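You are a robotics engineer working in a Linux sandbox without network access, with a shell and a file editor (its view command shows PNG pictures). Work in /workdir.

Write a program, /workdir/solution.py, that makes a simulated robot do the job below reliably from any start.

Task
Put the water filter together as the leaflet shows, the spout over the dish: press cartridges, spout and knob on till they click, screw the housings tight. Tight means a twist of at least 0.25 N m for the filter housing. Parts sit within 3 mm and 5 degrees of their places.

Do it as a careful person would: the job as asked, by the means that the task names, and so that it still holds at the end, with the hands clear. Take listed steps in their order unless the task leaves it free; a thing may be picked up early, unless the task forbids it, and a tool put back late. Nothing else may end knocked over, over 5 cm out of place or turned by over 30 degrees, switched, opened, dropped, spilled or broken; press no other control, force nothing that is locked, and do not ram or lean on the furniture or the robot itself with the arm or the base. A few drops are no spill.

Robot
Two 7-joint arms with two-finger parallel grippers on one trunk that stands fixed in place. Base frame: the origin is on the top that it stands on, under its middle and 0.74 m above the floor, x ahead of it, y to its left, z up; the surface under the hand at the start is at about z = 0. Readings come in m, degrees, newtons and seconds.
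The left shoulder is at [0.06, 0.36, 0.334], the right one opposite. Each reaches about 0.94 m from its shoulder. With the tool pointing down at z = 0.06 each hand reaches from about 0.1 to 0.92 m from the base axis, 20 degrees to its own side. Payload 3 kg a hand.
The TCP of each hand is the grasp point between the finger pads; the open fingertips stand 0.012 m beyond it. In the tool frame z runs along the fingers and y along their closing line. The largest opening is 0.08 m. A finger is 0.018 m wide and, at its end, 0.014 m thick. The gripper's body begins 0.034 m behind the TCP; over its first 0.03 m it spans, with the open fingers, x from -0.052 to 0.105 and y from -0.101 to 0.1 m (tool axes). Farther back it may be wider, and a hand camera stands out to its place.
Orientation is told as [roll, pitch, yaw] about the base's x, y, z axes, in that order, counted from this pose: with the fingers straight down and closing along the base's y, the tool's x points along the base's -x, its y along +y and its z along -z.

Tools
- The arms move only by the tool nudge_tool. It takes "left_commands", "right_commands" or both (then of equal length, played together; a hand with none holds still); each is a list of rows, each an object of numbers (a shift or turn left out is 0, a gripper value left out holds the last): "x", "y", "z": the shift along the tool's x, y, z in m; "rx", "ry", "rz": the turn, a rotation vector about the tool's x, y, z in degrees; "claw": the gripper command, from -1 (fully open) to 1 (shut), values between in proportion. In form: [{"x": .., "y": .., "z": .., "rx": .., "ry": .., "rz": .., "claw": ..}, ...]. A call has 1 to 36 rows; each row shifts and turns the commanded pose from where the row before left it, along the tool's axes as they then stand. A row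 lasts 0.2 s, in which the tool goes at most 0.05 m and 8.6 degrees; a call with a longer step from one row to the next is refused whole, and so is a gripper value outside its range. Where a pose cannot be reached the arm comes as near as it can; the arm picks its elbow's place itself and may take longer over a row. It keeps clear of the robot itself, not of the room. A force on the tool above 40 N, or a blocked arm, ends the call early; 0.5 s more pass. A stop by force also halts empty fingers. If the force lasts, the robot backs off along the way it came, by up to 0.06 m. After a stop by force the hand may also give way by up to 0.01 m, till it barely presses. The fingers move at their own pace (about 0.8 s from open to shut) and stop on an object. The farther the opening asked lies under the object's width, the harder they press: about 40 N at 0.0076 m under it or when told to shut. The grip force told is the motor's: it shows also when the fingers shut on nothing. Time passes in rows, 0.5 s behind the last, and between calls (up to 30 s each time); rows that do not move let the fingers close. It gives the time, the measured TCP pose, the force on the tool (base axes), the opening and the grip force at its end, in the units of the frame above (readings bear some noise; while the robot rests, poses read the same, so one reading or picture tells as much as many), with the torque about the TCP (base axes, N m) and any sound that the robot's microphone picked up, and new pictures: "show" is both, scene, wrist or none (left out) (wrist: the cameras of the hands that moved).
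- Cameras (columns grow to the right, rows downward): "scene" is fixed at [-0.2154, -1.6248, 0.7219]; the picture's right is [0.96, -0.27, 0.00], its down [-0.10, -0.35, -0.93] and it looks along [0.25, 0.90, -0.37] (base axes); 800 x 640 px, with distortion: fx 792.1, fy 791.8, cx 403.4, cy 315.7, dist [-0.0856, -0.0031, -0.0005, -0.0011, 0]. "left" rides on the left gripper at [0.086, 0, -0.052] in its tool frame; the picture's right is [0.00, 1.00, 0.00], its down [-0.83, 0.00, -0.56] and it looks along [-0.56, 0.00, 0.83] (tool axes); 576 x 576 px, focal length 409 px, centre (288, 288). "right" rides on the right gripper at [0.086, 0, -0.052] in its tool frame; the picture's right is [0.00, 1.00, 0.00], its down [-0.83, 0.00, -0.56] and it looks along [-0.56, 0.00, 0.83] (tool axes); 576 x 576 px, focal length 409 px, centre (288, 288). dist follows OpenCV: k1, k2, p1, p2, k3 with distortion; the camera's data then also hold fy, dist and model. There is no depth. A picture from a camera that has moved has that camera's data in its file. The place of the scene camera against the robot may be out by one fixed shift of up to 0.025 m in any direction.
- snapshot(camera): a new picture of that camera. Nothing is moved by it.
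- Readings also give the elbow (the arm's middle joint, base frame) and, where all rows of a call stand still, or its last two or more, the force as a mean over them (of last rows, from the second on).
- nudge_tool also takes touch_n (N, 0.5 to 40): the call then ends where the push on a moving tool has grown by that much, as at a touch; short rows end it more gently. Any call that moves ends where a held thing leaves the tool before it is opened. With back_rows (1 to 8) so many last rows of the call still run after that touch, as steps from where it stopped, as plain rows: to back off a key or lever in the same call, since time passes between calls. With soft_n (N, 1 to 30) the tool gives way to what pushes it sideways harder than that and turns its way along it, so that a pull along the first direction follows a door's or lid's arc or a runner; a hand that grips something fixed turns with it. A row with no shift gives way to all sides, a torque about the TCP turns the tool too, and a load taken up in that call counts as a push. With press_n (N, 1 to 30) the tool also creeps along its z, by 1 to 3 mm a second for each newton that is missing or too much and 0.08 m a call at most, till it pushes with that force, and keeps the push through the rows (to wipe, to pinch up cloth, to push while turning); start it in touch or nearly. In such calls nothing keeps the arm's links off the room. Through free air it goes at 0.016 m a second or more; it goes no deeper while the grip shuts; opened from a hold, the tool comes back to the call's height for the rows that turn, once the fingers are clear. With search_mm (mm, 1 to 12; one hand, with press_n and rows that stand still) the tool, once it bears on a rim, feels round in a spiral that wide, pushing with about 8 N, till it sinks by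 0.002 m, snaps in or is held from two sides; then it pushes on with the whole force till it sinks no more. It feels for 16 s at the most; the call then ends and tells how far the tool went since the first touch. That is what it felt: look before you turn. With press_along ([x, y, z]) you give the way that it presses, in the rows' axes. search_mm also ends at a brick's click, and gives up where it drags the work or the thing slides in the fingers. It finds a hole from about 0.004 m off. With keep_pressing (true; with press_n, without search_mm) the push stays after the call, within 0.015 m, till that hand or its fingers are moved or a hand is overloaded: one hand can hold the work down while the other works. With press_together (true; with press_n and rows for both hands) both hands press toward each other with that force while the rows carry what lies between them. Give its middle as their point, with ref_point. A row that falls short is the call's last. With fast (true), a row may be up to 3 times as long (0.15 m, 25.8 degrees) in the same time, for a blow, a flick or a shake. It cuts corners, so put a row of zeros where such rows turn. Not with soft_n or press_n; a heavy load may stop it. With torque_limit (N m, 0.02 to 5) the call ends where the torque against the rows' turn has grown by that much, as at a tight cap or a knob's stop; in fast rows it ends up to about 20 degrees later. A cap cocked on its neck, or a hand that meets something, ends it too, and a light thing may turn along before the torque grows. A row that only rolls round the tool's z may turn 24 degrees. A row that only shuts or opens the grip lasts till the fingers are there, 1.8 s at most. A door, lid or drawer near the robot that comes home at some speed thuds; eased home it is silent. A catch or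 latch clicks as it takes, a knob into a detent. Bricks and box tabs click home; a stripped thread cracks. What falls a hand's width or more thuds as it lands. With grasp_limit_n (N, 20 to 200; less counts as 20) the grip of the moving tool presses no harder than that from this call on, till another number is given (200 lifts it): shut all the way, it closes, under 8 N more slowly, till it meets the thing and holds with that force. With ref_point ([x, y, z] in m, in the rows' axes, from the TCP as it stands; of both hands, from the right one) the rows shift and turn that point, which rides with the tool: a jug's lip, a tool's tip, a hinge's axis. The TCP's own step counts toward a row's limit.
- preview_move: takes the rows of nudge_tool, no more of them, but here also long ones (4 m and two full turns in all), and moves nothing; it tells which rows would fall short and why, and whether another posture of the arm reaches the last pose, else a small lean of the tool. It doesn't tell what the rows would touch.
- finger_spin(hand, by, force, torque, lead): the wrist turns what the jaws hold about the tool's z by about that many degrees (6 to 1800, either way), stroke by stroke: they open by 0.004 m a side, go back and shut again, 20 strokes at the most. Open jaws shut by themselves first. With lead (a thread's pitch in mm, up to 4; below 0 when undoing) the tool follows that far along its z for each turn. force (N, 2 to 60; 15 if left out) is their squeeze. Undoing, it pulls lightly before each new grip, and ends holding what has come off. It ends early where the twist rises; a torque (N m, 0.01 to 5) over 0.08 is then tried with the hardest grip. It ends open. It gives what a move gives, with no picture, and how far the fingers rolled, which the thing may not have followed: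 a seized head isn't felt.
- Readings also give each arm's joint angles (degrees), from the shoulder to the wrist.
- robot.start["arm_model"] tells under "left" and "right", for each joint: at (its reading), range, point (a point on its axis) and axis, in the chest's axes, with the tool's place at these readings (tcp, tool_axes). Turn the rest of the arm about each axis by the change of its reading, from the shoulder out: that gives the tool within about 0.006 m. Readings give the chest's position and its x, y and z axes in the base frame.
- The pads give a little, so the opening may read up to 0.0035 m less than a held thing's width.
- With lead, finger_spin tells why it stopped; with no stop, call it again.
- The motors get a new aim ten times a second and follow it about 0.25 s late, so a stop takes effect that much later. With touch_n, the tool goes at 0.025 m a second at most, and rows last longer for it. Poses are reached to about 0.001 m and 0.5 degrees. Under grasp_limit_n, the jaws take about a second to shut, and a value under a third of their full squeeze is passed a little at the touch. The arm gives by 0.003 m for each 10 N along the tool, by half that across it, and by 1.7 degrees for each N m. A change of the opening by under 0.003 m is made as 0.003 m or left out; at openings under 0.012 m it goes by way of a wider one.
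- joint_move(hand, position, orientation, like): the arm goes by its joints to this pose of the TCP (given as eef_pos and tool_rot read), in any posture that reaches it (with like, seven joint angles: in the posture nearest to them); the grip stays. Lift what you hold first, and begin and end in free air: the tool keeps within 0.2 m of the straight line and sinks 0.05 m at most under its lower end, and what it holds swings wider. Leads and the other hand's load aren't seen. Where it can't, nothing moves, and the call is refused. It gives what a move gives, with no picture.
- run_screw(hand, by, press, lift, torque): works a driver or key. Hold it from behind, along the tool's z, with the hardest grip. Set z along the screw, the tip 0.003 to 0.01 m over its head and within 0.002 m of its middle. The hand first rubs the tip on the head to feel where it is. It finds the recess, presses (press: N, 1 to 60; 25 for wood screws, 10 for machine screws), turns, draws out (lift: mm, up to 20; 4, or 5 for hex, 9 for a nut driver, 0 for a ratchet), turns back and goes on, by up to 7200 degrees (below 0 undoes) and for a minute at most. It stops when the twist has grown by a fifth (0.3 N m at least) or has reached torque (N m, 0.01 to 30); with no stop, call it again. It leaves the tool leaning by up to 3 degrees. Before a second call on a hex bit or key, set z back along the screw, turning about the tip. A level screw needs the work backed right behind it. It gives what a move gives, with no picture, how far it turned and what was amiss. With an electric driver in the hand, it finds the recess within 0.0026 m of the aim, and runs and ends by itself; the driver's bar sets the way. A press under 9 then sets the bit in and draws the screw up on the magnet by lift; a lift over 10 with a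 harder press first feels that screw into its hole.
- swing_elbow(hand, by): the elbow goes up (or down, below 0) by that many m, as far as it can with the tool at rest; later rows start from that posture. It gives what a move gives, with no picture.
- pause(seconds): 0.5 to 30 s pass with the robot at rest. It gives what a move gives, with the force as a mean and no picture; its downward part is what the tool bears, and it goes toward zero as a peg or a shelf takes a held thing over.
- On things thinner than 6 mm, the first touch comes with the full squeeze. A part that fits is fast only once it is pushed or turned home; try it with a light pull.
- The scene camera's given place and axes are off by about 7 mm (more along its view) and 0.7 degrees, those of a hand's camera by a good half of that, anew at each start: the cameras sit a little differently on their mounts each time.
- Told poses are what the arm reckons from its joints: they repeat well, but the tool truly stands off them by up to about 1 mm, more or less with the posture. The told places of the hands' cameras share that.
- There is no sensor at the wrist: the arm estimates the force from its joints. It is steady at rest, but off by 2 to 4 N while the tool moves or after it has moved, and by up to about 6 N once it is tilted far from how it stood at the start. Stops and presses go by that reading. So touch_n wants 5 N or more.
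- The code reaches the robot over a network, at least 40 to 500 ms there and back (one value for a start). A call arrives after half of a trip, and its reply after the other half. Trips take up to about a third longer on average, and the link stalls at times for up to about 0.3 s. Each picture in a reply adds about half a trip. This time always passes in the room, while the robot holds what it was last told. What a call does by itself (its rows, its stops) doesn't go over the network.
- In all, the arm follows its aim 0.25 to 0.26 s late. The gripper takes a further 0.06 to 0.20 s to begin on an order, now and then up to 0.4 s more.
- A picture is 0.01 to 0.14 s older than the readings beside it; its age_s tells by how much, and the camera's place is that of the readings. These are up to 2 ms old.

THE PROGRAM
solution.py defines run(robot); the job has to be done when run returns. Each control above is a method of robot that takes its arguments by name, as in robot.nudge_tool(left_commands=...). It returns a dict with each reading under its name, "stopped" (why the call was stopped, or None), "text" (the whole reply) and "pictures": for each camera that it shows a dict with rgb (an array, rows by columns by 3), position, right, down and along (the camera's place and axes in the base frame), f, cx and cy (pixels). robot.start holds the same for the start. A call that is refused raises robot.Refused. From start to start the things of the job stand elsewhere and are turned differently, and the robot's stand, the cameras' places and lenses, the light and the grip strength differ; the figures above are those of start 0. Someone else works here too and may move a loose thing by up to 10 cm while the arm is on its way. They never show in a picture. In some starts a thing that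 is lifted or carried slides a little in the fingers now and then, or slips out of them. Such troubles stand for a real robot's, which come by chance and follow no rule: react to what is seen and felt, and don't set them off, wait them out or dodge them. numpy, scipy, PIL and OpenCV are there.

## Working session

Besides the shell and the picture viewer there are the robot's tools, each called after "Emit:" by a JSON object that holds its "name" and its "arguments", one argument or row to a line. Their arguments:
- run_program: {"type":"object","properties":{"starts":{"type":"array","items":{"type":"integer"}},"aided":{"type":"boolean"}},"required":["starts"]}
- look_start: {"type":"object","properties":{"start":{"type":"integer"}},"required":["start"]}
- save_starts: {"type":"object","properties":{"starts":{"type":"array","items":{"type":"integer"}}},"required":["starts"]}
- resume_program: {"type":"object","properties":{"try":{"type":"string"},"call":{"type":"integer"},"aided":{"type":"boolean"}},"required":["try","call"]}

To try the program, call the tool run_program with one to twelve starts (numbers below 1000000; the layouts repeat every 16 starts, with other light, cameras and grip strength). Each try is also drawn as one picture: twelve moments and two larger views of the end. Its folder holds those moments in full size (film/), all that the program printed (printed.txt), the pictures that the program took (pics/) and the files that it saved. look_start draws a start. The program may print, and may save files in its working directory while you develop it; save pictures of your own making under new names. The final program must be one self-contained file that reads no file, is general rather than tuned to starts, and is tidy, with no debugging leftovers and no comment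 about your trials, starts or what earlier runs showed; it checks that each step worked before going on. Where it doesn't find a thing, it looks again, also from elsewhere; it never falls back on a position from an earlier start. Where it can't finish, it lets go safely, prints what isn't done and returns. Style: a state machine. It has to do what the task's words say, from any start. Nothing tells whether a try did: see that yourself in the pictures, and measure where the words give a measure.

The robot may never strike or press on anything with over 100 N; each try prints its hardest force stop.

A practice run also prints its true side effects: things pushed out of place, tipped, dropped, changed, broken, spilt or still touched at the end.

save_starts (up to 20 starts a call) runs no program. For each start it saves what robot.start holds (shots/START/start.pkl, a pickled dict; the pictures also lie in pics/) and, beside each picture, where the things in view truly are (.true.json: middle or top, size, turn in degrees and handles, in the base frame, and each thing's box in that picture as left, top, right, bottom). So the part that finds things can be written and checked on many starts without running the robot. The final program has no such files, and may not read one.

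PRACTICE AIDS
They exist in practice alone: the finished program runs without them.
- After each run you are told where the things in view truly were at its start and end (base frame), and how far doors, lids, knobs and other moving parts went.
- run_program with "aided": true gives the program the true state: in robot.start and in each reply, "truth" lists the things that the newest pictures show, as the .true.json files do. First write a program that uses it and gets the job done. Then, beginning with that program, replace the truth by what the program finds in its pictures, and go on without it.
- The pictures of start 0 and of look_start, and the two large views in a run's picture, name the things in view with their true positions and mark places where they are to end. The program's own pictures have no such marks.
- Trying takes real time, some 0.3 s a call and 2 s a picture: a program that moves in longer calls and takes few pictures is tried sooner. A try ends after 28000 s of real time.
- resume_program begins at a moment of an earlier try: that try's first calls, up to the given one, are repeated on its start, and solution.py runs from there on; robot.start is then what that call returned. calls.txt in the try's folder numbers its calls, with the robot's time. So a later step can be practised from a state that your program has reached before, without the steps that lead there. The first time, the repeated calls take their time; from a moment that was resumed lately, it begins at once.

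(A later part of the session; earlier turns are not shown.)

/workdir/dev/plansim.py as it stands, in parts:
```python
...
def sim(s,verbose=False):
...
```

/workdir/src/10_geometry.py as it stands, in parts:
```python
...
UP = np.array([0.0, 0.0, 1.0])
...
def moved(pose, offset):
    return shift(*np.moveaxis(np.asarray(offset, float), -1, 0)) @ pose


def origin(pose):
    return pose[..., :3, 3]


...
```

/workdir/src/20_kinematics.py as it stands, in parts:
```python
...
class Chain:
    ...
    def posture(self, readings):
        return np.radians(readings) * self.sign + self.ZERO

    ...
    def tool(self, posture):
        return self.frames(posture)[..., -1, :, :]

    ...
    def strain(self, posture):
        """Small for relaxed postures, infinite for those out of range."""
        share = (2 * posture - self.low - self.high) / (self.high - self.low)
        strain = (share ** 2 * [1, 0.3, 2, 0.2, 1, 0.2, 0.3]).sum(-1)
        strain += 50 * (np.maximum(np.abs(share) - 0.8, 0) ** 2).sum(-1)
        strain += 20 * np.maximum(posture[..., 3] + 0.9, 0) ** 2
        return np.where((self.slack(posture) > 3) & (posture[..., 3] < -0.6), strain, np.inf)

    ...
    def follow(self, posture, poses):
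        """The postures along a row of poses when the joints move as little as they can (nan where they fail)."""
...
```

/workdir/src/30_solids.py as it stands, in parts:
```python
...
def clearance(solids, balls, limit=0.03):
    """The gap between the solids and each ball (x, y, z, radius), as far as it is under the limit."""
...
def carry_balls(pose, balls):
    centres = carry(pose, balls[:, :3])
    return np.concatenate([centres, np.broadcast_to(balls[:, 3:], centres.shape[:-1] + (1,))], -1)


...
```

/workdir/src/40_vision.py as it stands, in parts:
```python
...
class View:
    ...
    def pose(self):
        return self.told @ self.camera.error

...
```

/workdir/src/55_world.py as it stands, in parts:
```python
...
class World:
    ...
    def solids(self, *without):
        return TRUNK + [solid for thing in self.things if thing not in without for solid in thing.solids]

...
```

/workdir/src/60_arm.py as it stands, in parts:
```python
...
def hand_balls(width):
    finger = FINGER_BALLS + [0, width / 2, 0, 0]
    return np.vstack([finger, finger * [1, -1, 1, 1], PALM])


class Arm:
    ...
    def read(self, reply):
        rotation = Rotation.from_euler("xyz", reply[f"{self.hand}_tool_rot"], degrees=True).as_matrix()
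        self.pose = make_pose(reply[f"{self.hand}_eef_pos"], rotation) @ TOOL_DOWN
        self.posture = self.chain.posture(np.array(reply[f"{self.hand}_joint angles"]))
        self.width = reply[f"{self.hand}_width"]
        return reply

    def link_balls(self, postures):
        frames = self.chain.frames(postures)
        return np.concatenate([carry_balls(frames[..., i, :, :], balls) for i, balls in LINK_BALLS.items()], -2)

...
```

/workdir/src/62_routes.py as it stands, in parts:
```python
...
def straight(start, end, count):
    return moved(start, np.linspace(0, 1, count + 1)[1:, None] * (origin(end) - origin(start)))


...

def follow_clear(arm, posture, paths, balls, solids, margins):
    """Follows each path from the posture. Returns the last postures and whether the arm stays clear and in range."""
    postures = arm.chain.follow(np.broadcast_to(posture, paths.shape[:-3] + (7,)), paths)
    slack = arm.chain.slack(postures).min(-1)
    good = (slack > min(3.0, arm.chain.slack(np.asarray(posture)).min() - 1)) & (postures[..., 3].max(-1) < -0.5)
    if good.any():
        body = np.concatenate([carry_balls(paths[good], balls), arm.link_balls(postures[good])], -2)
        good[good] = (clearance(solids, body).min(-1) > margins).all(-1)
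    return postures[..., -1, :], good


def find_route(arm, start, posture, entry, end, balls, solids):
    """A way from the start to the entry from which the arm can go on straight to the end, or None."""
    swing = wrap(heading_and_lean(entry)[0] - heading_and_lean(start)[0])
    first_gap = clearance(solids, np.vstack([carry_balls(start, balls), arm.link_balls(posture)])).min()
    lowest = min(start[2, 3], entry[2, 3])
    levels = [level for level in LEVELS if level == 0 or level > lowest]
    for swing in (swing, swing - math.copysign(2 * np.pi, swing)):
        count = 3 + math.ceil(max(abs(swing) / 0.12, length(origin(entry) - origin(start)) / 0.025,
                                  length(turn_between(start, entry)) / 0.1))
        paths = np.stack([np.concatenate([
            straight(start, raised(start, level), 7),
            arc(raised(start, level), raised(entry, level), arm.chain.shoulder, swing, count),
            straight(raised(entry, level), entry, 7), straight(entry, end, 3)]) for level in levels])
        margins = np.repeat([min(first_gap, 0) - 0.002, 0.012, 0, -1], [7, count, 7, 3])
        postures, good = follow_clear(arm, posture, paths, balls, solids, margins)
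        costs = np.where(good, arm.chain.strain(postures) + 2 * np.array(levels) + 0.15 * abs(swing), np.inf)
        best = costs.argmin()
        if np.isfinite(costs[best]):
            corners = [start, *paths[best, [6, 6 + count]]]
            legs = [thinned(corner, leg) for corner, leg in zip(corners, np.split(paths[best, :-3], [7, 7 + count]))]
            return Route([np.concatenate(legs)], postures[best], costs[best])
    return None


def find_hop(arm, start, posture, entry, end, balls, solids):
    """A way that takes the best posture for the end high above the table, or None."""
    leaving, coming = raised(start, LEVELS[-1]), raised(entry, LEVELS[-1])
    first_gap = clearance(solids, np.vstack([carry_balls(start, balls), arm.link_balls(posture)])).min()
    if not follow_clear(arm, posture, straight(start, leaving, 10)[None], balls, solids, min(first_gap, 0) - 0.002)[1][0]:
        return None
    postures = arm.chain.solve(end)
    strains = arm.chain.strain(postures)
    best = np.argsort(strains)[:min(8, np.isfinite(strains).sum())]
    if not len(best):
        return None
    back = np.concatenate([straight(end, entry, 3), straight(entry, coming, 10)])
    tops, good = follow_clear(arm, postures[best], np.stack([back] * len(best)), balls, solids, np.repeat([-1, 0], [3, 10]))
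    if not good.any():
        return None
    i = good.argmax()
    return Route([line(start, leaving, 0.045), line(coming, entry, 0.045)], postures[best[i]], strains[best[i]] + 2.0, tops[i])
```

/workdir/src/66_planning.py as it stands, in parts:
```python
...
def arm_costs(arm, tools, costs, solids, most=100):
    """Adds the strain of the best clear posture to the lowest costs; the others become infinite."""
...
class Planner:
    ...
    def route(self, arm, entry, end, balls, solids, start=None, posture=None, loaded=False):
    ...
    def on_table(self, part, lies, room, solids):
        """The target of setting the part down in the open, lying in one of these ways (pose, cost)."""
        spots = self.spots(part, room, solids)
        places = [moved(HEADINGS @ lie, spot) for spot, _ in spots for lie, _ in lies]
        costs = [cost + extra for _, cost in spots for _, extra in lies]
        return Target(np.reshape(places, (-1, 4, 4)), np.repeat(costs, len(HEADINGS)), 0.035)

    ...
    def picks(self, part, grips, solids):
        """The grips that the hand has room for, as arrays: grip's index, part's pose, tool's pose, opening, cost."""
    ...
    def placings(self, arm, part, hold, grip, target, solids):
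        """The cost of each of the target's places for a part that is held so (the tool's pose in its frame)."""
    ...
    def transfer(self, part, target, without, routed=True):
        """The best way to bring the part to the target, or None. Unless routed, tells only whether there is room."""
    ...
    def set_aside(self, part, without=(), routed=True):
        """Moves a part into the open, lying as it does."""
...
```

```bash
cd /workdir && cat src/66_planning.py; cat dev/plansim.py dev/lib.py dev/survey0.py dev/data.py
```

```text
# ---------------------------------------------------------------------------
# Planning what to move next, with which hand and where to.
# ---------------------------------------------------------------------------
APPROACH = 0.06
HEADINGS = turn(2, np.arange(0, 360, 15))


@dataclass
class Target:
    """The poses at which a part may be let go, their costs, and from how far above it is lowered."""
    places: np.ndarray
    costs: np.ndarray
    hover: float
    seat: Seat = None


@dataclass
class Transfer:
    arm: Arm
    part: Thing
    pose: np.ndarray
    grip: Grip
    opening: float
    target: Target
    route: Route


@dataclass
class Push:
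    arm: Arm
    part: Thing
    start: np.ndarray
    offset: np.ndarray
    route: Route


def upright(pose):
    return pose[2, 2] > 0.8


def release_width(grip):
    return grip.width + 0.01


def backed(tool, distance):
    return tool @ shift(z=-distance)


def tightness(balls, tools, solids, offsets):
    """A cost for how closely the hand passes the solids at these poses, and shifted from them; infinite on contact."""
    costs = np.zeros(len(tools))
    for offset in offsets:
        live = np.flatnonzero(np.isfinite(costs))
        gaps = clearance(solids, carry_balls(offset(tools[live]), balls), 0.015)
        costs[live] += np.where(gaps.min(-1, initial=1) > 0.0003, 0.04 * ((1 - gaps / 0.015) ** 2).sum(-1), np.inf)
    return costs


def from_above(top):
    return [lambda tools, rise=rise: moved(tools, rise * UP) for rise in (0, 0.012, top / 2, top)]


def backing_off():
    return [lambda tools, distance=distance: backed(tools, distance) for distance in (0, 0.02, 0.05)]


def arm_costs(arm, tools, costs, solids, most=100):
    """Adds the strain of the best clear posture to the lowest costs; the others become infinite."""
    reach = length((origin(tools) - arm.chain.shoulder)[:, :2])
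    costs = np.where((reach > 0.24) & (reach < 0.88), costs, np.inf)
    best = np.argsort(costs + 4 * np.maximum(np.abs(reach - 0.52) - 0.15, 0))[:min(most, np.isfinite(costs).sum())]
    total = np.full(len(tools), np.inf)
    if len(best):
        postures = arm.chain.solve(tools[best], 30)
        strains = arm.chain.strain(postures)
        easiest = np.argsort(strains, 1)[:, :4]
        postures = np.nan_to_num(np.take_along_axis(postures, easiest[..., None], 1))
        clear = clearance(solids, arm.link_balls(postures)).min(-1) > 0
        total[best] = costs[best] + np.where(clear, np.take_along_axis(strains, easiest, 1), np.inf).min(1)
    return total


def cheapest(costs, count):
    return np.argsort(costs)[:min(count, np.isfinite(costs).sum())]


class Planner:
    def __init__(self, world, arms):
        self.world, self.arms = world, arms
        self.failures = []

    def solids(self, *without):
        return self.world.solids(*without) + self.world.bounds()

    def note_failure(self, arm, tool):
        self.failures.append((arm, tool))

    def bad_luck(self, arm, tools):
        """A cost for poses like those that have gone wrong."""
        costs = np.zeros(len(tools))
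        for failed_arm, failed in self.failures:
            if failed_arm is arm:
                costs += 2 * ((length(origin(tools) - origin(failed)) < 0.02) & (length(turn_between(failed, tools)) < 0.4))
        return np.where(costs > 5, np.inf, costs)

    def route(self, arm, entry, end, balls, solids, start=None, posture=None, loaded=False):
        start, posture = (arm.pose, arm.posture) if start is None else (start, posture)
        best = find_route(arm, start, posture, entry, end, balls, solids)
        if best is None or not loaded and best.cost > 3:
            hop = find_hop(arm, start, posture, entry, end, balls, solids)
            if hop is not None and (best is None or hop.cost < best.cost):
                hop.cost += 3 * loaded
                return hop
        return best

    # Where a part may go.

    def spots(self, part, room, solids):
        """Free places on the table, spread out, the handiest first."""
        middle = origin(self.world.base.pose)
        points = np.stack(grid(np.arange(0.17, 0.62, 0.02), middle[1] + np.arange(-0.42, 0.53, 0.02), [0.015]), -1)
        solids = [solid for solid in solids if solid is not TABLE] + self.world.ghosts(None)
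        gaps = clearance(solids, np.insert(points, 3, 0, 1), 0.16)
        reach = np.min([np.abs(length((points - arm.chain.shoulder)[:, :2]) - 0.52) for arm in self.arms], 0)
        costs = 2 * length(points - part.middle) + length(points - middle) + 25 * np.maximum(room + 0.04 - gaps, 0)
        costs = np.where((gaps > room) & (reach < 0.16), costs, np.inf)
        chosen = []
        while len(chosen) < 8 and np.isfinite(costs).any():
            i = costs.argmin()
            chosen.append((points[i] * [1, 1, 0], costs[i]))
            costs[length(points - points[i]) < 0.1] = np.inf
        return chosen

    def on_table(self, part, lies, room, solids):
        """The target of setting the part down in the open, lying in one of these ways (pose, cost)."""
        spots = self.spots(part, room, solids)
        places = [moved(HEADINGS @ lie, spot) for spot, _ in spots for lie, _ in lies]
        costs = [cost + extra for _, cost in spots for _, extra in lies]
        return Target(np.reshape(places, (-1, 4, 4)), np.repeat(costs, len(HEADINGS)), 0.035)

    def at_seat(self, seat):
        pose = moved(self.world.seat_pose(seat), seat.let_go * UP)
        places = pose[None] if seat.shape is SPOUT else pose @ HEADINGS
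        return Target(places, np.zeros(len(places)), seat.hover, seat)

    # How to hold it at both ends.

    def picks(self, part, grips, solids):
        """The grips that the hand has room for, as arrays: grip's index, part's pose, tool's pose, opening, cost."""
        poses = part.pose[None] if part.shape is SPOUT else respun(part.pose) @ HEADINGS
        lifted = carry_balls(moved(part.pose, np.arange(0.006, 0.06, 0.006)[:, None] * UP), part.shape.balls)
        free = clearance(solids, lifted).min() > -0.005
        rows = []
        for i, grip in enumerate(grips):
            tools = poses @ grip.tool
            usable = (tools[:, 2, 2] < 0.05) & free
            for extra, opening in zip((0, 0.6), grip.openings):
                live = np.flatnonzero(usable)
                costs = tightness(hand_balls(opening), tools[live], solids, from_above(APPROACH)) if len(live) else []
                rows += [(i, poses[k], tools[k], opening, grip.cost + extra + cost + 3 * abs(tools[k, 2, 1]))
                         for k, cost in zip(live, costs) if np.isfinite(cost)]
                usable[live[np.isfinite(costs)]] = False
        return [np.array(column) for column in zip(*rows)]

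    def placings(self, arm, part, hold, grip, target, solids):
        """The cost of each of the target's places for a part that is held so (the tool's pose in its frame)."""
        tools = target.places @ hold
        costs = target.costs + self.bad_luck(arm, tools) + np.where(tools[:, 2, 2] < 0.1, 0, np.inf)
        for width, offsets in ((grip.width, from_above(target.hover)), (release_width(grip), backing_off())):
            live = np.isfinite(costs)
            costs[live] += tightness(hand_balls(width), tools[live], solids, offsets)
        if target.seat and part.shape is HOUSING:
            costs += tightness(hand_balls(grip.width + 0.008), tools, solids, from_above(0.02)).max()
        return arm_costs(arm, tools, costs, solids)

    def carry_route(self, arm, part, hold, grip, target, costs, solids, start=None, posture=None):
        """The best place for the held part and the route there, or None."""
        tools = target.places @ hold
        balls = np.vstack([hand_balls(grip.width), carry_balls(invert(hold), part.shape.balls)])
        now = arm.pose if start is None else start
        costs = costs + 0.3 * length(turn_between(now, tools))
        found = []
        for i in cheapest(costs, 10):
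            route = self.route(arm, moved(tools[i], target.hover * UP), tools[i], balls, solids, start, posture, True)
            if route is not None:
                found.append((costs[i] + route.cost, target.places[i], route))
                if len(found) > 2 or found[-1][0] < 2 * costs[i] + 1:
                    break
        return min(found, key=lambda entry: entry[0])[1:] if found else None

    def transfer(self, part, target, without, routed=True):
        """The best way to bring the part to the target, or None. Unless routed, tells only whether there is room."""
        solids = self.solids(part, *without)
        grips = [grip for grip in GRIPS[part.shape] if grip.fits or not target.seat]
        picks = self.picks(part, grips, solids)
        if not picks or not len(target.places):
            return None
        indices, poses, tools, openings, costs = picks
        placing, options = {}, []
        for arm in self.arms:
            idle = length(origin(arm.pose) - origin(arm.park)) < 0.05
            fetching = costs + self.bad_luck(arm, tools) + 0.4 * idle + 0.1 * length(turn_between(arm.pose, tools))
            fetching = arm_costs(arm, tools, fetching, solids, 250)
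            usable = 0
            for i in dict.fromkeys(indices[cheapest(fetching, len(fetching))]):
                placing[arm, i] = self.placings(arm, part, grips[i].tool, grips[i], target, solids)
                if np.isfinite(placing[arm, i]).any():
                    if not routed:
                        return True
                    options += [(fetching[k] + placing[arm, i].min(), arm, k)
                                for k in cheapest(np.where(indices == i, fetching, np.inf), 6)]
                    usable += 1
                    if usable > 3:
                        break
        for _, arm, k in sorted(options, key=lambda option: option[0])[:14]:
            grip = grips[indices[k]]
            route = self.route(arm, moved(tools[k], APPROACH * UP), tools[k], hand_balls(openings[k]), solids + part.solids)
            if route is None:
                continue
            lifted = moved(tools[k], APPROACH * UP)
            posture = arm.chain.follow(route.posture, straight(tools[k], lifted, 3))[-1]
            if self.carry_route(arm, part, grip.tool, grip, target, placing[arm, indices[k]], solids, lifted, posture):
                return Transfer(arm, part, poses[k], grip, openings[k], target, route)
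        return None

    # The three things that can be done with a part.

    def advance(self, part, without=(), routed=True):
        """Fits an upright part; stands a lying one up; lays one down that stands on its head."""
        if upright(part.pose):
            plans = (self.transfer(part, self.at_seat(seat), without, routed) for seat in self.world.seats_for(part))
            return next((plan for plan in plans if plan), None)
        if part.pose[2, 2] < -0.8:
            lies = [(part.shape.lying, 0)] + [(part.shape.leaning(90 + lean), 2) for lean in (25, -25)]
        else:
            lies = [(UPRIGHT, 0)] + [(part.shape.leaning(lean), 2) for lean in (25, -25) if part.shape in (KNOB, DISH)]
        return self.transfer(part, self.on_table(part, lies, 0.065, self.solids(part, *without)), without, routed)

    def set_aside(self, part, without=(), routed=True):
        """Moves a part into the open, lying as it does."""
        if part.set_aside > 3:
            return None
        pose = part.pose if part.shape is SPOUT else respun(part.pose)
        lie = max((lie for lie, _ in part.shape.lies), key=lambda lie: lie[2, :3] @ pose[2, :3])
        room = 0.045 + (part.shape.radius if upright(part.pose) and part.shape is not SPOUT else part.shape.height / 2)
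        return self.transfer(part, self.on_table(part, [(lie, 0)], room, self.solids(*without)), without, routed)

    def push(self, part, without=(), routed=True):
        """Pushes a lying cylinder along its axis with shut fingers, till there is room to take it."""
        if part.shape not in [HOUSING] + CARTRIDGES or abs(part.pose[2, 2]) > 0.3 or part.set_aside > 3:
            return None
        solids, probe = self.solids(part, *without), Thing(part.shape)
        ways = [unit(part.pose[:3, 2] * [side, side, 0]) for side in (1, -1)]
        for distance in np.arange(0.03, 0.3, 0.02):
            for way in list(ways):
                probe.put(moved(part.pose, distance * way))
                if clearance(solids, carry_balls(moved(probe.pose, 0.004 * UP), part.shape.balls)).min() < -0.004:
                    ways = [other for other in ways if other is not way]
                elif self.can_take(probe, solids):
                    plan = self.pushing(part, way, distance + 0.015, solids)
                    if plan:
                        return plan
                    ways = [other for other in ways if other is not way]
        return None

    def pushing(self, part, way, distance, solids):
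        quarter, tilt = grid((0, 90, 180, 270), (0, 15, -15))
        tools = turn(2, np.degrees(math.atan2(way[1], way[0])) + quarter) @ turn(1, tilt) @ TOOL_DOWN
        tips = carry(tools, np.vstack([finger.corners for finger in fingers(0)]))
        tools = moved(tools, (0.004 - tips[..., 2].min(1))[:, None] * UP)
        ahead = np.where(tips[..., 2] < 2 * part.shape.radius - 0.012, tips @ way, 0).max(1)
        tools = moved(tools, part.middle * [1, 1, 0] - (part.shape.height / 2 + 0.006 + ahead)[:, None] * way)
        along = [lambda tools, share=share: moved(tools, share * distance * way) for share in np.linspace(0.1, 1, 10)]
        costs = (tightness(hand_balls(0), tools, solids + part.solids, from_above(APPROACH))
                 + tightness(hand_balls(0), tools, solids, along) / 3 + np.abs(tilt) / 15)
        options = [(cost, arm, tool) for arm in self.arms
                   for cost, tool in zip(arm_costs(arm, tools, costs + self.bad_luck(arm, tools), solids), tools)]
        for cost, arm, tool in sorted(options, key=lambda option: option[0]):
            route = np.isfinite(cost) and self.route(arm, moved(tool, APPROACH * UP), tool, hand_balls(0), solids + part.solids)
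            if route and follow_clear(arm, route.posture, line(tool, moved(tool, distance * way))[None], PALM, solids, 0)[1][0]:
                return Push(arm, part, tool, (distance + 0.006) * way, route)
        return None

    # Which of them comes next.

    def can_take(self, part, solids):
        picks = self.picks(part, GRIPS[part.shape], solids)
        return bool(picks) and any(np.isfinite(arm_costs(arm, picks[2], picks[4], solids)).any() for arm in self.arms)

    def shut_in(self, part):
        """Whether the parts that are fitted before it would leave the hands no room to take it."""
        return not self.can_take(part, self.solids(*self.world.loose()) + self.world.ghosts(part))

    def in_the_way(self, part, action):
        """The fewest loose parts that must go before the action can be done; None if that wouldn't help."""
        others = sorted((other for other in self.world.loose() if other is not part),
                        key=lambda other: -length(other.middle - part.middle))
        if not action(part, others, False):
            return None
        for other in list(others):
            rest = [kept for kept in others if kept is not other]
            others = rest if action(part, rest, False) else others
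        return others[::-1]

    def free_up(self, part, actions, depth=2):
        """The first of the actions that can be done, or else the first step toward making room for one."""
        for action in actions:
            plan = action(part)
            if not plan and depth:
                plans = (self.free_up(other, (self.set_aside, self.push), depth - 1)
                         for other in self.in_the_way(part, action) or [])
                plan = next((plan for plan in plans if plan), None)
            if plan:
                return plan
        return None

    def next_plan(self):
        due = self.world.due()
        if due[0].shape is not RING:
            for part in self.world.loose():
                plan = self.shut_in(part) and self.free_up(part, (self.set_aside, self.push))
                if plan:
                    return plan
        due.sort(key=lambda part: (not upright(part.pose), length(part.middle - self.world.base.middle)))
        plans = itertools.chain((self.advance(part) for part in due),
                                (self.free_up(part, (self.advance, self.set_aside, self.push)) for part in due))
        return next((plan for plan in plans if plan), None)
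import sys; sys.path.insert(0,'/workdir/dev')
from lib import *
import time,pickle
class R: pass
def load(s):
    shots,start,truth=survey(s); r=R(); r.start=start
    arms=[Arm(r,h) for h in('left','right')]
    for a in arms:
        a.pose=a.park; Q=a.chain.solve(a.park); a.posture=Q[a.chain.strain(Q).argmin()]
    W=World()
    for th,p in zip(W.things,pickle.load(open(f'/workdir/dev/world{s}.pkl','rb'))): th.put(p)
    return W,arms,Planner(W,arms)
def sim(s,verbose=False):
    W,arms,P=load(s); log=[]; t0=time.time(); worst=0
    def settle(a,posture,frm,to): a.posture=a.chain.follow(posture,line(frm,to,0.02))[-1]; a.pose=to
    while W.open_seats() and len(log)<45:
        t=time.time(); plan=P.next_plan(); worst=max(worst,time.time()-t)
        if not plan: log.append('STUCK '+','.join(p.shape.name for p in W.due())); break
        a=plan.arm; part=plan.part; tag=a.hand[0].upper()+part.shape.name[:2]
        for o in arms:
            if o is not a and length(origin(o.pose)-origin(o.park))>0.05:
                rt=P.route(o,o.park,o.park,hand_balls(0.08),P.solids())
                if rt is None: log.append('NOPARK'); Q=o.chain.solve(o.park); o.posture=Q[o.chain.strain(Q).argmin()]
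                else: o.posture=rt.posture
                o.pose=o.park
        if plan.route.hop is not None: tag+='^'
        if isinstance(plan,Push):
            part.put(moved(part.pose,plan.offset-0.006*unit(plan.offset))); part.set_aside+=1
            settle(a,plan.route.posture,plan.start,moved(plan.start,plan.offset+APPROACH*UP)); log.append(tag+'>push%.0f'%(length(plan.offset)*1000)); continue
        pick=plan.pose@plan.grip.tool; settle(a,plan.route.posture,pick,moved(pick,APPROACH*UP))
        sol=P.solids(part); hold=plan.grip.tool
        found=P.carry_route(a,part,hold,plan.grip,plan.target,P.placings(a,part,hold,plan.grip,plan.target,sol),sol)
        if not found: log.append(tag+' NOCARRY'); break
        place,rt=found
        if rt.hop is not None: tag+='~'
        settle(a,rt.posture,place@hold,backed(place@hold,0.05))
        was=upright(part.pose)
        if plan.target.seat: part.seat=plan.target.seat; part.put(W.seat_pose(part.seat)); tag+='!'
        else:
            part.put(place)
            if upright(place) and not was: tag+='|'
            else: tag+='>aside'; part.set_aside+=1
        if verbose: print(tag,'grip',origin(hold).round(3),'tilt',round(math.degrees(math.acos(-hold[2,2]))),'cost %.1f'%plan.grip.cost,'open %.3f'%plan.opening,'to',origin(place).round(2),'route %.1f %.1f'%(plan.route.cost,rt.cost),'top %.2f'%max(l[:,2,3].max() for l in rt.legs),'q',np.degrees(a.posture).round())
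        log.append(tag)
    print(s-16,'%.0fs/%.0f'%(time.time()-t0,worst),len(log),' '.join(log),flush=True)
    return W,arms,P
if __name__=='__main__':
    v='-v' in sys.argv
    for s in [int(x) for x in sys.argv[1:] if x!='-v']: sim(s+16,v)
import sys,glob,os
sys.path.insert(0,'/workdir/dev')
from data import *
for f in sorted(glob.glob('/workdir/src/*.py')): exec(compile(open(f).read(),f,'exec'))
def tool_of(st,h): return make_pose(st[h+'_eef_pos'],Rotation.from_euler('xyz',st[h+'_tool_rot'],degrees=True).as_matrix())@TOOL_DOWN
def views_of(shots,cams=None):
    cams=cams or {'left':Camera(),'right':Camera()}; out=[]
    for sh in shots:
        h,p=next(iter(sh['pictures'].items())); v=View(p,cams[h],tool_of(sh['state'],h),sh['state'][h+'_width']); v.hand=h; out.append(v)
    return out,cams
def crop(v,c,half,scale,pts=(),cols=((0,0,255),(0,255,255),(0,255,0),(255,0,255))):
    u=v.project(np.array([c],float))[0]; M=np.array([[-scale,0,(u[0]+half)*scale],[0,-scale,(u[1]+half)*scale]])
    im=cv2.warpAffine(v.rgb[...,::-1].copy(),M,(int(2*half*scale),)*2,flags=cv2.INTER_CUBIC)
    for P,col in zip(pts,cols):
        if len(P):
            for q in v.project(P)@M[:,:2].T+M[:,2]:
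                if np.abs(q).max()<1e4: cv2.circle(im,tuple(np.round(q*16).astype(int)),10,col,-1,cv2.LINE_AA,4)
    return im
def tile(ims,cols,out='/workdir/v/a.png'):
    H=max(a.shape[0] for a in ims);W=max(a.shape[1] for a in ims); o=np.zeros((H*((len(ims)+cols-1)//cols),W*cols,3),np.uint8)
    for i,a in enumerate(ims):
        if a.ndim==2: a=cv2.cvtColor(np.clip(a*255,0,255).astype(np.uint8),cv2.COLOR_GRAY2BGR)
        o[i//cols*H:i//cols*H+a.shape[0],i%cols*W:i%cols*W+a.shape[1]]=a
    cv2.imwrite(out,o)
def calibrated(s):
    import pickle
    cal=pickle.load(open('/workdir/dev/cal.pkl','rb'))
    shots,start,truth=survey(s); views,cams=views_of(shots)
    for h in cams: cams[h].error=cal[s][1][h]; cams[h].calibrated=True
    return views,cal[s][0],truth,start,shots
def wire(v,solids,im=None,col=(0,255,255)):
    im=v.rgb[...,::-1].copy() if im is None else im
    for s in solids:
        if (carry(invert(v.pose),s.corners)[:,2]>0.01).all():
            cv2.polylines(im,[cv2.convexHull(np.round(v.project(s.corners)).astype(np.int32))],True,col,1,cv2.LINE_AA)
    return im
import pickle, time
CAM=make_pose([0.086,0,-0.052],np.array([[0,1,0],[-0.8264,0,-0.563],[-0.563,0,0.8264]]).T)
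def campose(at,yaw,lean):
    R=(turn(2,yaw)@turn(1,34.3-lean)@TOOL_DOWN)[:3,:3]
    return make_pose(np.array(at)-R@CAM[:3,3],R)
def run(robot):
    S={'last':robot.start}; shots=[]
    K={h:Chain(robot.start['arm_model'][h],np.array(robot.start['chest position'])) for h in('left','right')}
    def pose(h): return make_pose(S['last'][h+'_eef_pos'],Rotation.from_euler('xyz',S['last'][h+'_tool_rot'],degrees=True).as_matrix())@TOOL_DOWN
    def post(h): return K[h].posture(np.array(S['last'][h+'_joint angles']))
    def go(h,T,show=None):
        a=pose(h); P=line(a,T,0.045,8); pred=K[h].follow(post(h),P)[-1]; rows=[]
        for b in P:
            d=(invert(a)@b)[:3,3]; w=np.degrees(turn_between(a,b)); a=b
            rows.append(dict(zip(('x','y','z','rx','ry','rz'),map(float,[*d,*w]))))
        S['last']=r=robot.nudge_tool(**{h+'_commands':rows},**({'show':show} if show else {}))
        print(h,'rows',len(rows),'dq',np.degrees(post(h)-pred).round(1),'q',np.degrees(post(h)).round(),'err',((pose(h)-T)[:3,3]*1000).round(1),r['stopped'],'REACH' if 'out of reach' in r['text'] else '')
        return r
    for h in K: go(h,moved(pose(h),[0,0,0.46-pose(h)[2,3]]))
    park=lambda s: shift(0.25,s*0.72,0.46)@turn(2,s*50)@TOOL_DOWN
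    go('right',park(-1))
    for h,s in(('left',1),('right',-1)):
        for x,y,z,yaw,lean in((0.30,0.62,0.50,40,-8),(0.45,0.36,0.52,0,0),(0.38,0.22,0.50,-10,-18),(0.27,0.08,0.48,-60,0),(0.42,0.06,0.52,-90,0),(0.38,-0.10,0.50,-20,0),(0.40,0.0,0.50,40,0)):
            r=go(h,campose((x,s*y,z),s*yaw,lean)); p=robot.snapshot(camera=h); p['state']=r; shots.append(p)
        go(h,moved(campose((0.45,s*0.36,0.52),0,0),[0,0,0])); go(h,park(s))
    pickle.dump(shots,open('shots.pkl','wb'))
    pickle.dump(robot.start,open('start.pkl','wb'))
import pickle,glob,numpy as np
np.set_printoptions(precision=4,suppress=True,linewidth=190)
def survey(s):
    d=glob.glob(f'/workdir/runs/01[567]_start{s}')[0]
    shots=pickle.load(open(d+'/shots.pkl','rb')); start=pickle.load(open(d+'/start.pkl','rb'))
    truth=[]
    for sh in shots+[start]:
        T=sh['truth']; T=T['things'] if isinstance(T,dict) else T
        for t in T:
            if not any(t['name']==u['name'] and np.linalg.norm(np.subtract(t['centre'],u['centre']))<0.01 for u in truth): truth.append(t)
    return shots,start,truth
```

View /workdir/v/lay0.png

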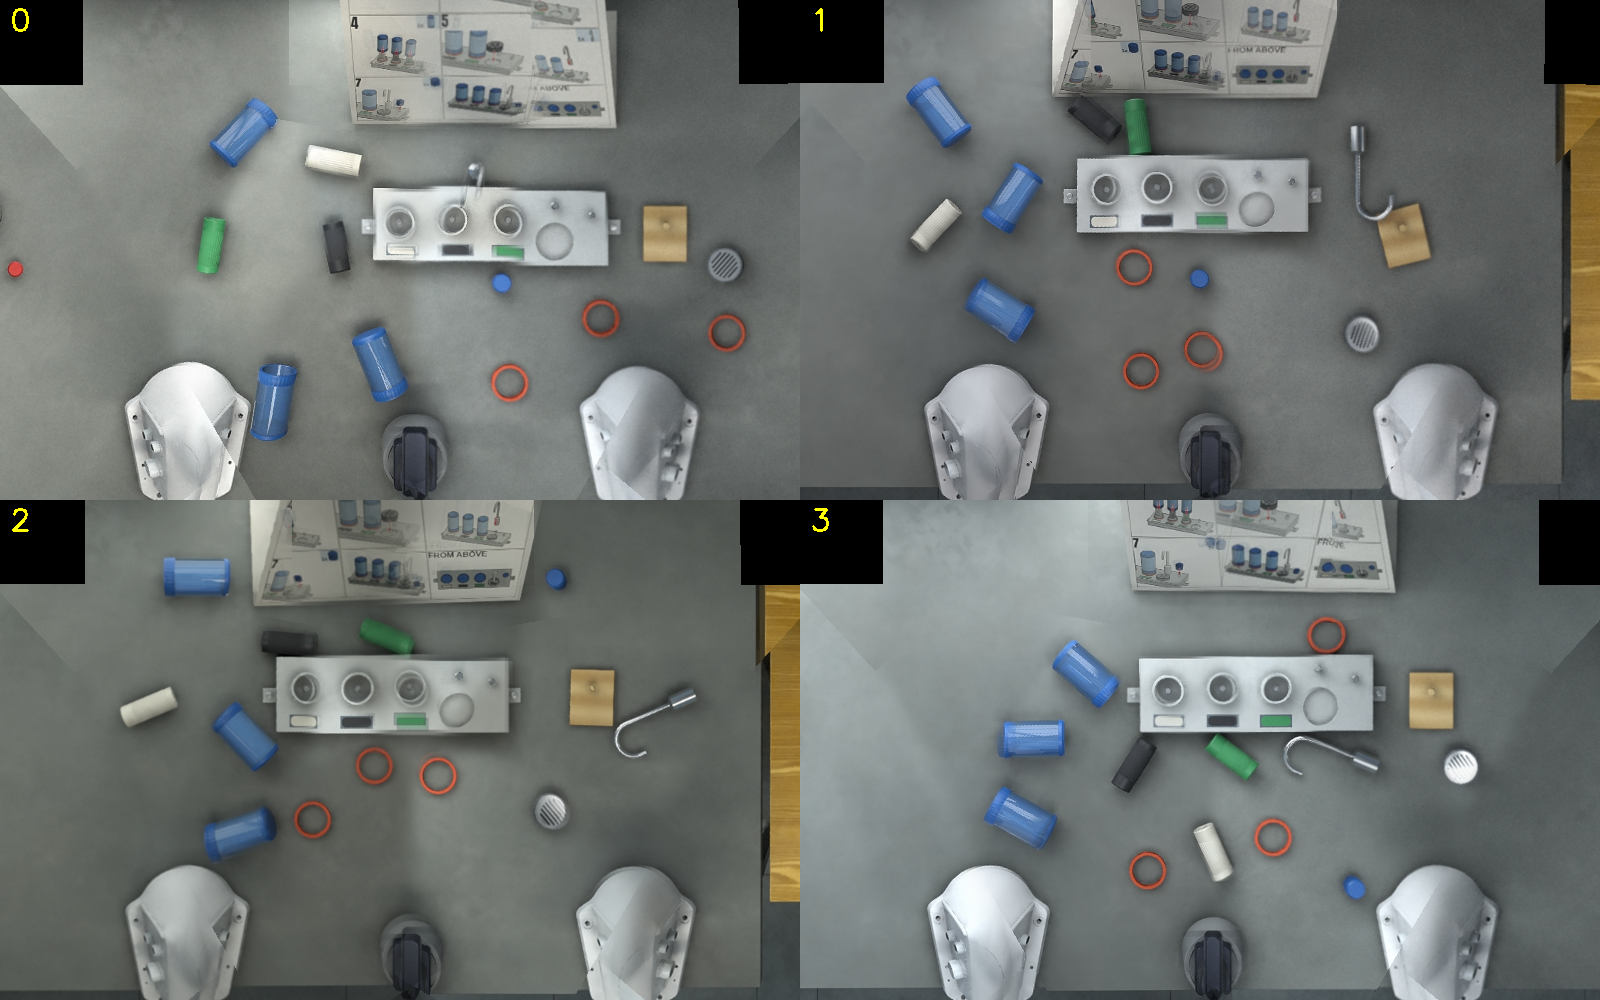

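```bash
cd /workdir && OMP_NUM_THREADS=1 python3 dev/plansim.py -v 3
```

```text
Rse! grip [0.    0.026 0.016] tilt 0 cost 0.0 open 0.027 to [ 0.42 -0.1   0.05] route 0.4 0.2 top 0.10 q [  19.    6.   14. -150.   -4.  156.   20.]
Rse! grip [0.    0.026 0.016] tilt 0 cost 0.0 open 0.027 to [ 0.42 -0.01  0.05] route 1.7 0.3 top 0.10 q [  13.   19.   31. -134.  -19.  149.   60.]
Rse! grip [0.    0.026 0.016] tilt 0 cost 0.0 open 0.027 to [0.42 0.07 0.05] route 0.7 0.3 top 0.10 q [   5.   31.   43. -121.  -33.  140.   -5.]
Lgr| grip [-0.002  0.     0.069] tilt 48 cost 0.0 open 0.056 to [ 0.17 -0.13  0.  ] route 0.8 0.8 top 0.16 q [ -10.   37.  -50. -129.  -26.  135.  128.]
Lgr! grip [0.    0.    0.052] tilt 0 cost 0.0 open 0.056 to [ 0.42 -0.1   0.03] route 0.3 0.2 top 0.12 q [ -32.   24.  -20. -120.   13.  142.  104.]
Rbl| grip [-0.002  0.     0.069] tilt 90 cost 0.6 open 0.056 to [ 0.55 -0.41  0.  ] route 0.8 1.6 top 0.33 q [ -47.   55.   15. -101.   50.   83.   27.]
Rbl! grip [0.    0.    0.052] tilt 0 cost 0.0 open 0.056 to [ 0.42 -0.01  0.03] route 0.8 0.4 top 0.12 q [   2.   15.   41. -138.  -19.  148.   12.]
Rwh| grip [-0.002  0.     0.03 ] tilt 60 cost 0.8 open 0.056 to [ 0.17 -0.01  0.  ] route 2.7 0.6 top 0.16 q [  40.   39.   18. -116.   14.   98.   20.]
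Rwh! grip [0.    0.    0.052] tilt 0 cost 0.0 open 0.056 to [0.42 0.07 0.03] route 0.9 0.2 top 0.12 q [  28.   21.   22. -125.  -13.  144.  -31.]
Lho| grip [-0.002  0.     0.082] tilt 48 cost 0.0 open 0.078 to [0.49 0.25 0.  ] route 0.5 1.0 top 0.12 q [  13.   41.  -31. -100.   16.   86.  168.]
Lho! grip [0.    0.    0.092] tilt 0 cost 0.0 open 0.077 to [0.42 0.07 0.04] route 0.4 0.8 top 0.24 q [  18.   -1.  -57. -145.   -1.  144.   82.]
Lho| grip [-0.002  0.     0.082] tilt 48 cost 0.0 open 0.078 to [0.45 0.27 0.  ] route 2.1 0.4 top 0.12 q [  31.   24.  -28. -127.  -21.  110.  151.]
Lho! grip [0.    0.    0.092] tilt 0 cost 0.0 open 0.077 to [ 0.42 -0.01  0.04] route 0.4 1.0 top 0.33 q [  17.   18.  -63. -133.   24.  138.   42.]
3 9s/1 14 Rse! Rse! Rse! Lgr| Lgr! Rbl| Rbl! Rwh| Rwh! Lho| Lho! Lho| Lho! STUCK housing
```

```bash
cd /workdir && cat > /tmp/d1.py <<'E'
import sys; sys.path.insert(0,'/workdir/dev')
from plansim import *
W,arms,P=sim(19)
part=W.due()[0]; print(part.pose.round(3))
sol=P.solids(part)
grips=GRIPS[HOUSING]
pk=P.picks(part,grips,sol); print(len(pk[0]) if pk else None)
for a in arms:
    c=arm_costs(a,pk[2],pk[4],sol,250); print(a.hand,np.sort(c)[:5])
T=P.on_table(part,[(UPRIGHT,0)],0.065,sol); print(len(T.places), origin(T.places[::24]).round(2))
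print(P.transfer(part,T,(),False))
E
OMP_NUM_THREADS=1 python3 /tmp/d1.py
```

```text
3 11s/2 14 Rse! Rse! Rse! Lgr| Lgr! Rbl| Rbl! Rwh| Rwh! Lho| Lho! Lho| Lho! STUCK housing
[[ 0.     0.877 -0.48   0.24 ]
 [ 0.    -0.48  -0.877  0.35 ]
 [-1.     0.    -0.     0.028]
 [ 0.     0.     0.     1.   ]]
23
left [inf inf inf inf inf]
right [2.2117 2.2191 2.291  2.2991 2.3028]
192 [[ 0.23  0.29  0.  ]
 [ 0.23  0.19  0.  ]
 [ 0.33  0.25  0.  ]
 [ 0.23  0.09  0.  ]
 [ 0.43  0.27  0.  ]
 [ 0.21 -0.01  0.  ]
 [ 0.43  0.37  0.  ]
 [ 0.53  0.25  0.  ]]
None
```

```bash
cd /workdir && cat >> /tmp/d1.py <<'E'
a=arms[1]
c=arm_costs(a,pk[2],pk[4],sol,250)
for i in sorted(set(pk[0])):
    g=grips[i]; pl=P.placings(a,part,g.tool,g,T,sol)
    print(i,origin(g.tool).round(3),round(math.degrees(math.acos(-g.tool[2,2]))),'fetch',c[pk[0]==i].min().round(2),'place',pl.min().round(2))
print([(i,origin(g.tool)[2].round(3),round(math.degrees(math.acos(-g.tool[2,2])))) for i,g in enumerate(grips)])
E
OMP_NUM_THREADS=1 python3 /tmp/d1.py | tail -n +18
```

```text
21 [-0.002  0.     0.049] 105 fetch 2.22 place inf
22 [-0.002  0.     0.049] 105 fetch 2.36 place inf
25 [-0.002  0.     0.03 ] 90 fetch 2.21 place inf
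26 [-0.002  0.     0.03 ] 90 fetch 2.38 place inf
27 [-0.002  0.     0.03 ] 105 fetch 2.3 place inf
28 [-0.002  0.     0.03 ] 105 fetch 2.44 place inf
29 [-0.002  0.     0.016] 75 fetch 2.3 place inf
30 [-0.002  0.     0.016] 75 fetch 2.49 place inf
31 [-0.002  0.     0.016] 90 fetch 2.29 place inf
32 [-0.002  0.     0.016] 90 fetch 2.45 place inf
33 [-0.002  0.     0.016] 105 fetch 2.3 place inf
34 [-0.002  0.     0.016] 105 fetch 2.52 place inf
35 [-0.002  0.     0.016] 120 fetch inf place inf
36 [-0.002  0.     0.016] 120 fetch inf place inf
38 [-0.002  0.     0.016] 132 fetch inf place inf
[(0, np.float64(0.092), 0), (1, np.float64(0.082), 48), (2, np.float64(0.082), 48), (3, np.float64(0.082), 60), (4, np.float64(0.082), 60), (5, np.float64(0.082), 75), (6, np.float64(0.082), 75), (7, np.float64(0.082), 90), (8, np.float64(0.082), 90), (9, np.float64(0.082), 105), (10, np.float64(0.082), 105), (11, np.float64(0.068), 75), (12, np.float64(0.068), 75), (13, np.float64(0.068), 90), (14, np.float64(0.068), 90), (15, np.float64(0.068), 105), (16, np.float64(0.068), 105), (17, np.float64(0.049), 75), (18, np.float64(0.049), 75), (19, np.float64(0.049), 90), (20, np.float64(0.049), 90), (21, np.float64(0.049), 105), (22, np.float64(0.049), 105), (23, np.float64(0.03), 75), (24, np.float64(0.03), 75), (25, np.float64(0.03), 90), (26, np.float64(0.03), 90), (27, np.float64(0.03), 105), (28, np.float64(0.03), 105), (29, np.float64(0.016), 75), (30, np.float64(0.016), 75), (31, np.float64(0.016), 90), (32, np.float64(0.016), 90), (33, np.float64(0.016), 105), (34, np.float64(0.016), 105), (35, np.float64(0.016), 120), (36, np.float64(0.016), 120), (37, np.float64(0.016), 132), (38, np.float64(0.016), 132)]
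```

```bash
cd /workdir && cat > /tmp/d1.py <<'E'
import sys; sys.path.insert(0,'/workdir/dev')
from plansim import *
W,arms,P=sim(19)
part=W.due()[0]
sol=P.solids(part)
grips=GRIPS[HOUSING]
pk=P.picks(part,grips,sol)
T=P.on_table(part,[(HOUSING.lying,0)],0.094,P.solids()); print(origin(T.places[::24]).round(2))
a=arms[1]
c=arm_costs(a,pk[2],pk[4],sol,250)
for i in sorted(set(pk[0]))[:4]:
    g=grips[i]; pl=P.placings(a,part,g.tool,g,T,sol)
    k=np.flatnonzero(pk[0]==i)[0]
    rt=P.route(a,moved(pk[2][k],APPROACH*UP),pk[2][k],hand_balls(pk[3][k]),sol+part.solids)
    print(i,origin(g.tool).round(3),round(math.degrees(math.acos(-g.tool[2,2]))),'fetch',c[pk[0]==i].min().round(2),'place',pl.min().round(2),rt and rt.cost)
print(P.set_aside(part))
E
OMP_NUM_THREADS=1 python3 /tmp/d1.py
```

```text
3 10s/2 14 Rse! Rse! Rse! Lgr| Lgr! Rbl| Rbl! Rwh| Rwh! Lho| Lho! Lho| Lho! STUCK housing
[[0.14 0.11 0.03]
 [0.36 0.27 0.03]
 [0.38 0.37 0.03]
 [0.14 0.01 0.03]
 [0.46 0.29 0.03]
 [0.48 0.39 0.03]
 [0.56 0.27 0.03]
 [0.56 0.45 0.03]]
21 [-0.002  0.     0.049] 105 fetch 2.22 place 0.98 None
22 [-0.002  0.     0.049] 105 fetch 2.36 place 0.95 None
25 [-0.002  0.     0.03 ] 90 fetch 2.21 place 0.97 None
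26 [-0.002  0.     0.03 ] 90 fetch 2.38 place 0.97 None
None
```

```bash
cd /workdir && python3 - <<'E'
import re
p='src/62_routes.py'; s=open(p).read()
old=s[s.index('def follow_clear'):s.index('def find_route')]
new='''def follow_clear(arm, posture, paths, balls, solids, margins, wanted=-1.0):
    """Follows each path from the posture.

    Returns the last postures and a cost: infinite where the arm leaves its range or comes
    nearer to the solids than the margins, else growing as it comes nearer than is wanted.
    """
    postures = arm.chain.follow(np.broadcast_to(posture, paths.shape[:-3] + (7,)), paths)
    slack = arm.chain.slack(postures).min(-1)
    good = (slack > min(3.0, arm.chain.slack(np.asarray(posture)).min() - 1)) & (postures[..., 3].max(-1) < -0.5)
    costs = np.full(len(paths), np.inf)
    if good.any():
        body = np.concatenate([carry_balls(paths[good], balls), arm.link_balls(postures[good])], -2)
        gaps = clearance(solids, body).min(-1)
        costs[good] = np.where(gaps > margins, 60 * np.maximum(wanted - gaps, 0), np.inf).sum(-1)
    return postures[..., -1, :], costs


'''
s=s.replace(old,new)
s=s.replace('''        margins = np.repeat([min(first_gap, 0) - 0.002, 0.012, 0, -1], [7, count, 7, 3])
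        postures, good = follow_clear(arm, posture, paths, balls, solids, margins)
        costs = np.where(good, arm.chain.strain(postures) + 2 * np.array(levels) + 0.15 * abs(swing), np.inf)
''','''        margins = np.repeat([min(first_gap, 0) - 0.002, 0.002, 0, -1], [7, count, 7, 3])
        postures, costs = follow_clear(arm, posture, paths, balls, solids, margins, np.repeat([-1, 0.02, -1], [7, count, 10]))
        costs += arm.chain.strain(postures) + 2 * np.array(levels) + 0.15 * abs(swing)
''')
s=s.replace('''    if not follow_clear(arm, posture, straight(start, leaving, 10)[None], balls, solids, min(first_gap, 0) - 0.002)[1][0]:
''','''    if follow_clear(arm, posture, straight(start, leaving, 10)[None], balls, solids, min(first_gap, 0) - 0.002)[1][0]:
''')
s=s.replace('''    tops, good = follow_clear(arm, postures[best], np.stack([back] * len(best)), balls, solids, np.repeat([-1, 0], [3, 10]))
    if not good.any():
        return None
    i = good.argmax()
''','''    tops, blocked = follow_clear(arm, postures[best], np.stack([back] * len(best)), balls, solids, np.repeat([-1, 0], [3, 10]))
    if blocked.all():
        return None
    i = blocked.argmin()
''')
open(p,'w').write(s)
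p='src/66_planning.py'; s=open(p).read()
s=s.replace("if route and follow_clear(","if route and not follow_clear(")
open(p,'w').write(s)
E
(OMP_NUM_THREADS=1 python3 dev/plansim.py 0 1 2 3 4 5 6 7 > /tmp/a.txt 2>&1 & OMP_NUM_THREADS=1 python3 dev/plansim.py 8 9 10 11 12 13 14 15 > /tmp/b.txt 2>&1; wait); cat /tmp/a.txt /tmp/b.txt
```

```text
0 0s/0 3 Lse! Lse! STUCK seal ring
1 11s/1 20 Rse! Rse! Rse! Rgr| Lgr! Lwh^| Lwh^! Lbl>aside Lbl| Lbl! Lho| Lho! Rho| Lho! Lho| Lho! Ldi! Rsp| Rsp! Rkn!
2 16s/7 6 Rse! Rse! Rse! Rwh| Rwh! STUCK black cartridge,green cartridge
3 10s/1 14 Rse! Rse! Rse! Lgr| Lgr! Lbl| Lbl! Lwh^| Lwh! Lho| Lho! Lho| Rho! STUCK housing
4 18s/3 23 Rse! Rse! Lse! Lgr~| Rgr! Rho>aside Lbl| Lbl! Rwh>aside Rwh| Lwh^! Rho| Rho! Rho^~| Lho! Rho>aside Rho| Rho! Ldi! Lsp>aside Lsp| Lsp! Lkn^!
5 21s/6 8 Lse! Lse! Rse! Rwh| Rwh! Lbl| Lbl! STUCK green cartridge
6 16s/3 18 Lse! Lse! Lse! Lgr| Lgr! Lbl| Rbl! Rho>aside Rwh| Rwh! Rho| Rho! Rho| Rho! Rho| Rho! Rdi! STUCK spout
7 13s/1 22 Rse! Lse! Lse! Rwh| NOPARK Lwh! Rgr| Rgr! Rbl| Rbl! Rho| Rho! Rho>aside Lho| Lho! Rho>aside Rho| Rho^! Ldi^! Rsp| Rsp! Lkn!
8 23s/7 8 Rse! Rse! Rse! Lbl| Lbl! Rgr| Rgr! STUCK white cartridge
9 1s/1 3 Lse! Lse^! STUCK seal ring
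10 22s/5 9 Rse! Rse! Lse! Lgr>aside Rbl| Rbl! Lgr^| Lgr! STUCK white cartridge
11 16s/5 8 Lse! Lse! Lse! Lkn>aside Lgr! Lbl| Lbl! STUCK white cartridge
12 13s/1 21 Lse! Lse! Rsp>aside Rse! Rbl| Rbl! Rwh| Rwh! Rgr>aside Rgr| Rgr! Lho| Lho! Lho| Lho! Rho>aside Rho| Rho! Ldi! Rsp! Rkn!
13 14s/4 9 Rse! Rse! Rse! Lwh| Lwh! Lbl>aside Lbl| Lbl! STUCK green cartridge
14 14s/3 21 Rse! Lse! Rse! Lwh| Lwh! Lgr>aside Lgr| Lgr! Lho>aside Lbl^| Lbl^! Lho| Lho! Rho^| Rho! Lho| Lho! Rdi! Lsp| Lsp! Lkn!
15 15s/4 23 Rse! Lse! Rsp>aside Rse! Lkn>aside Lgr| Lgr! Lbl^| NOPARK Rwh>aside Lbl! Lwh| Lwh! Lho| Lho! Lho| Rho^! Rho^| Rho! Rdi! Rsp^| Rsp! Rkn!
```

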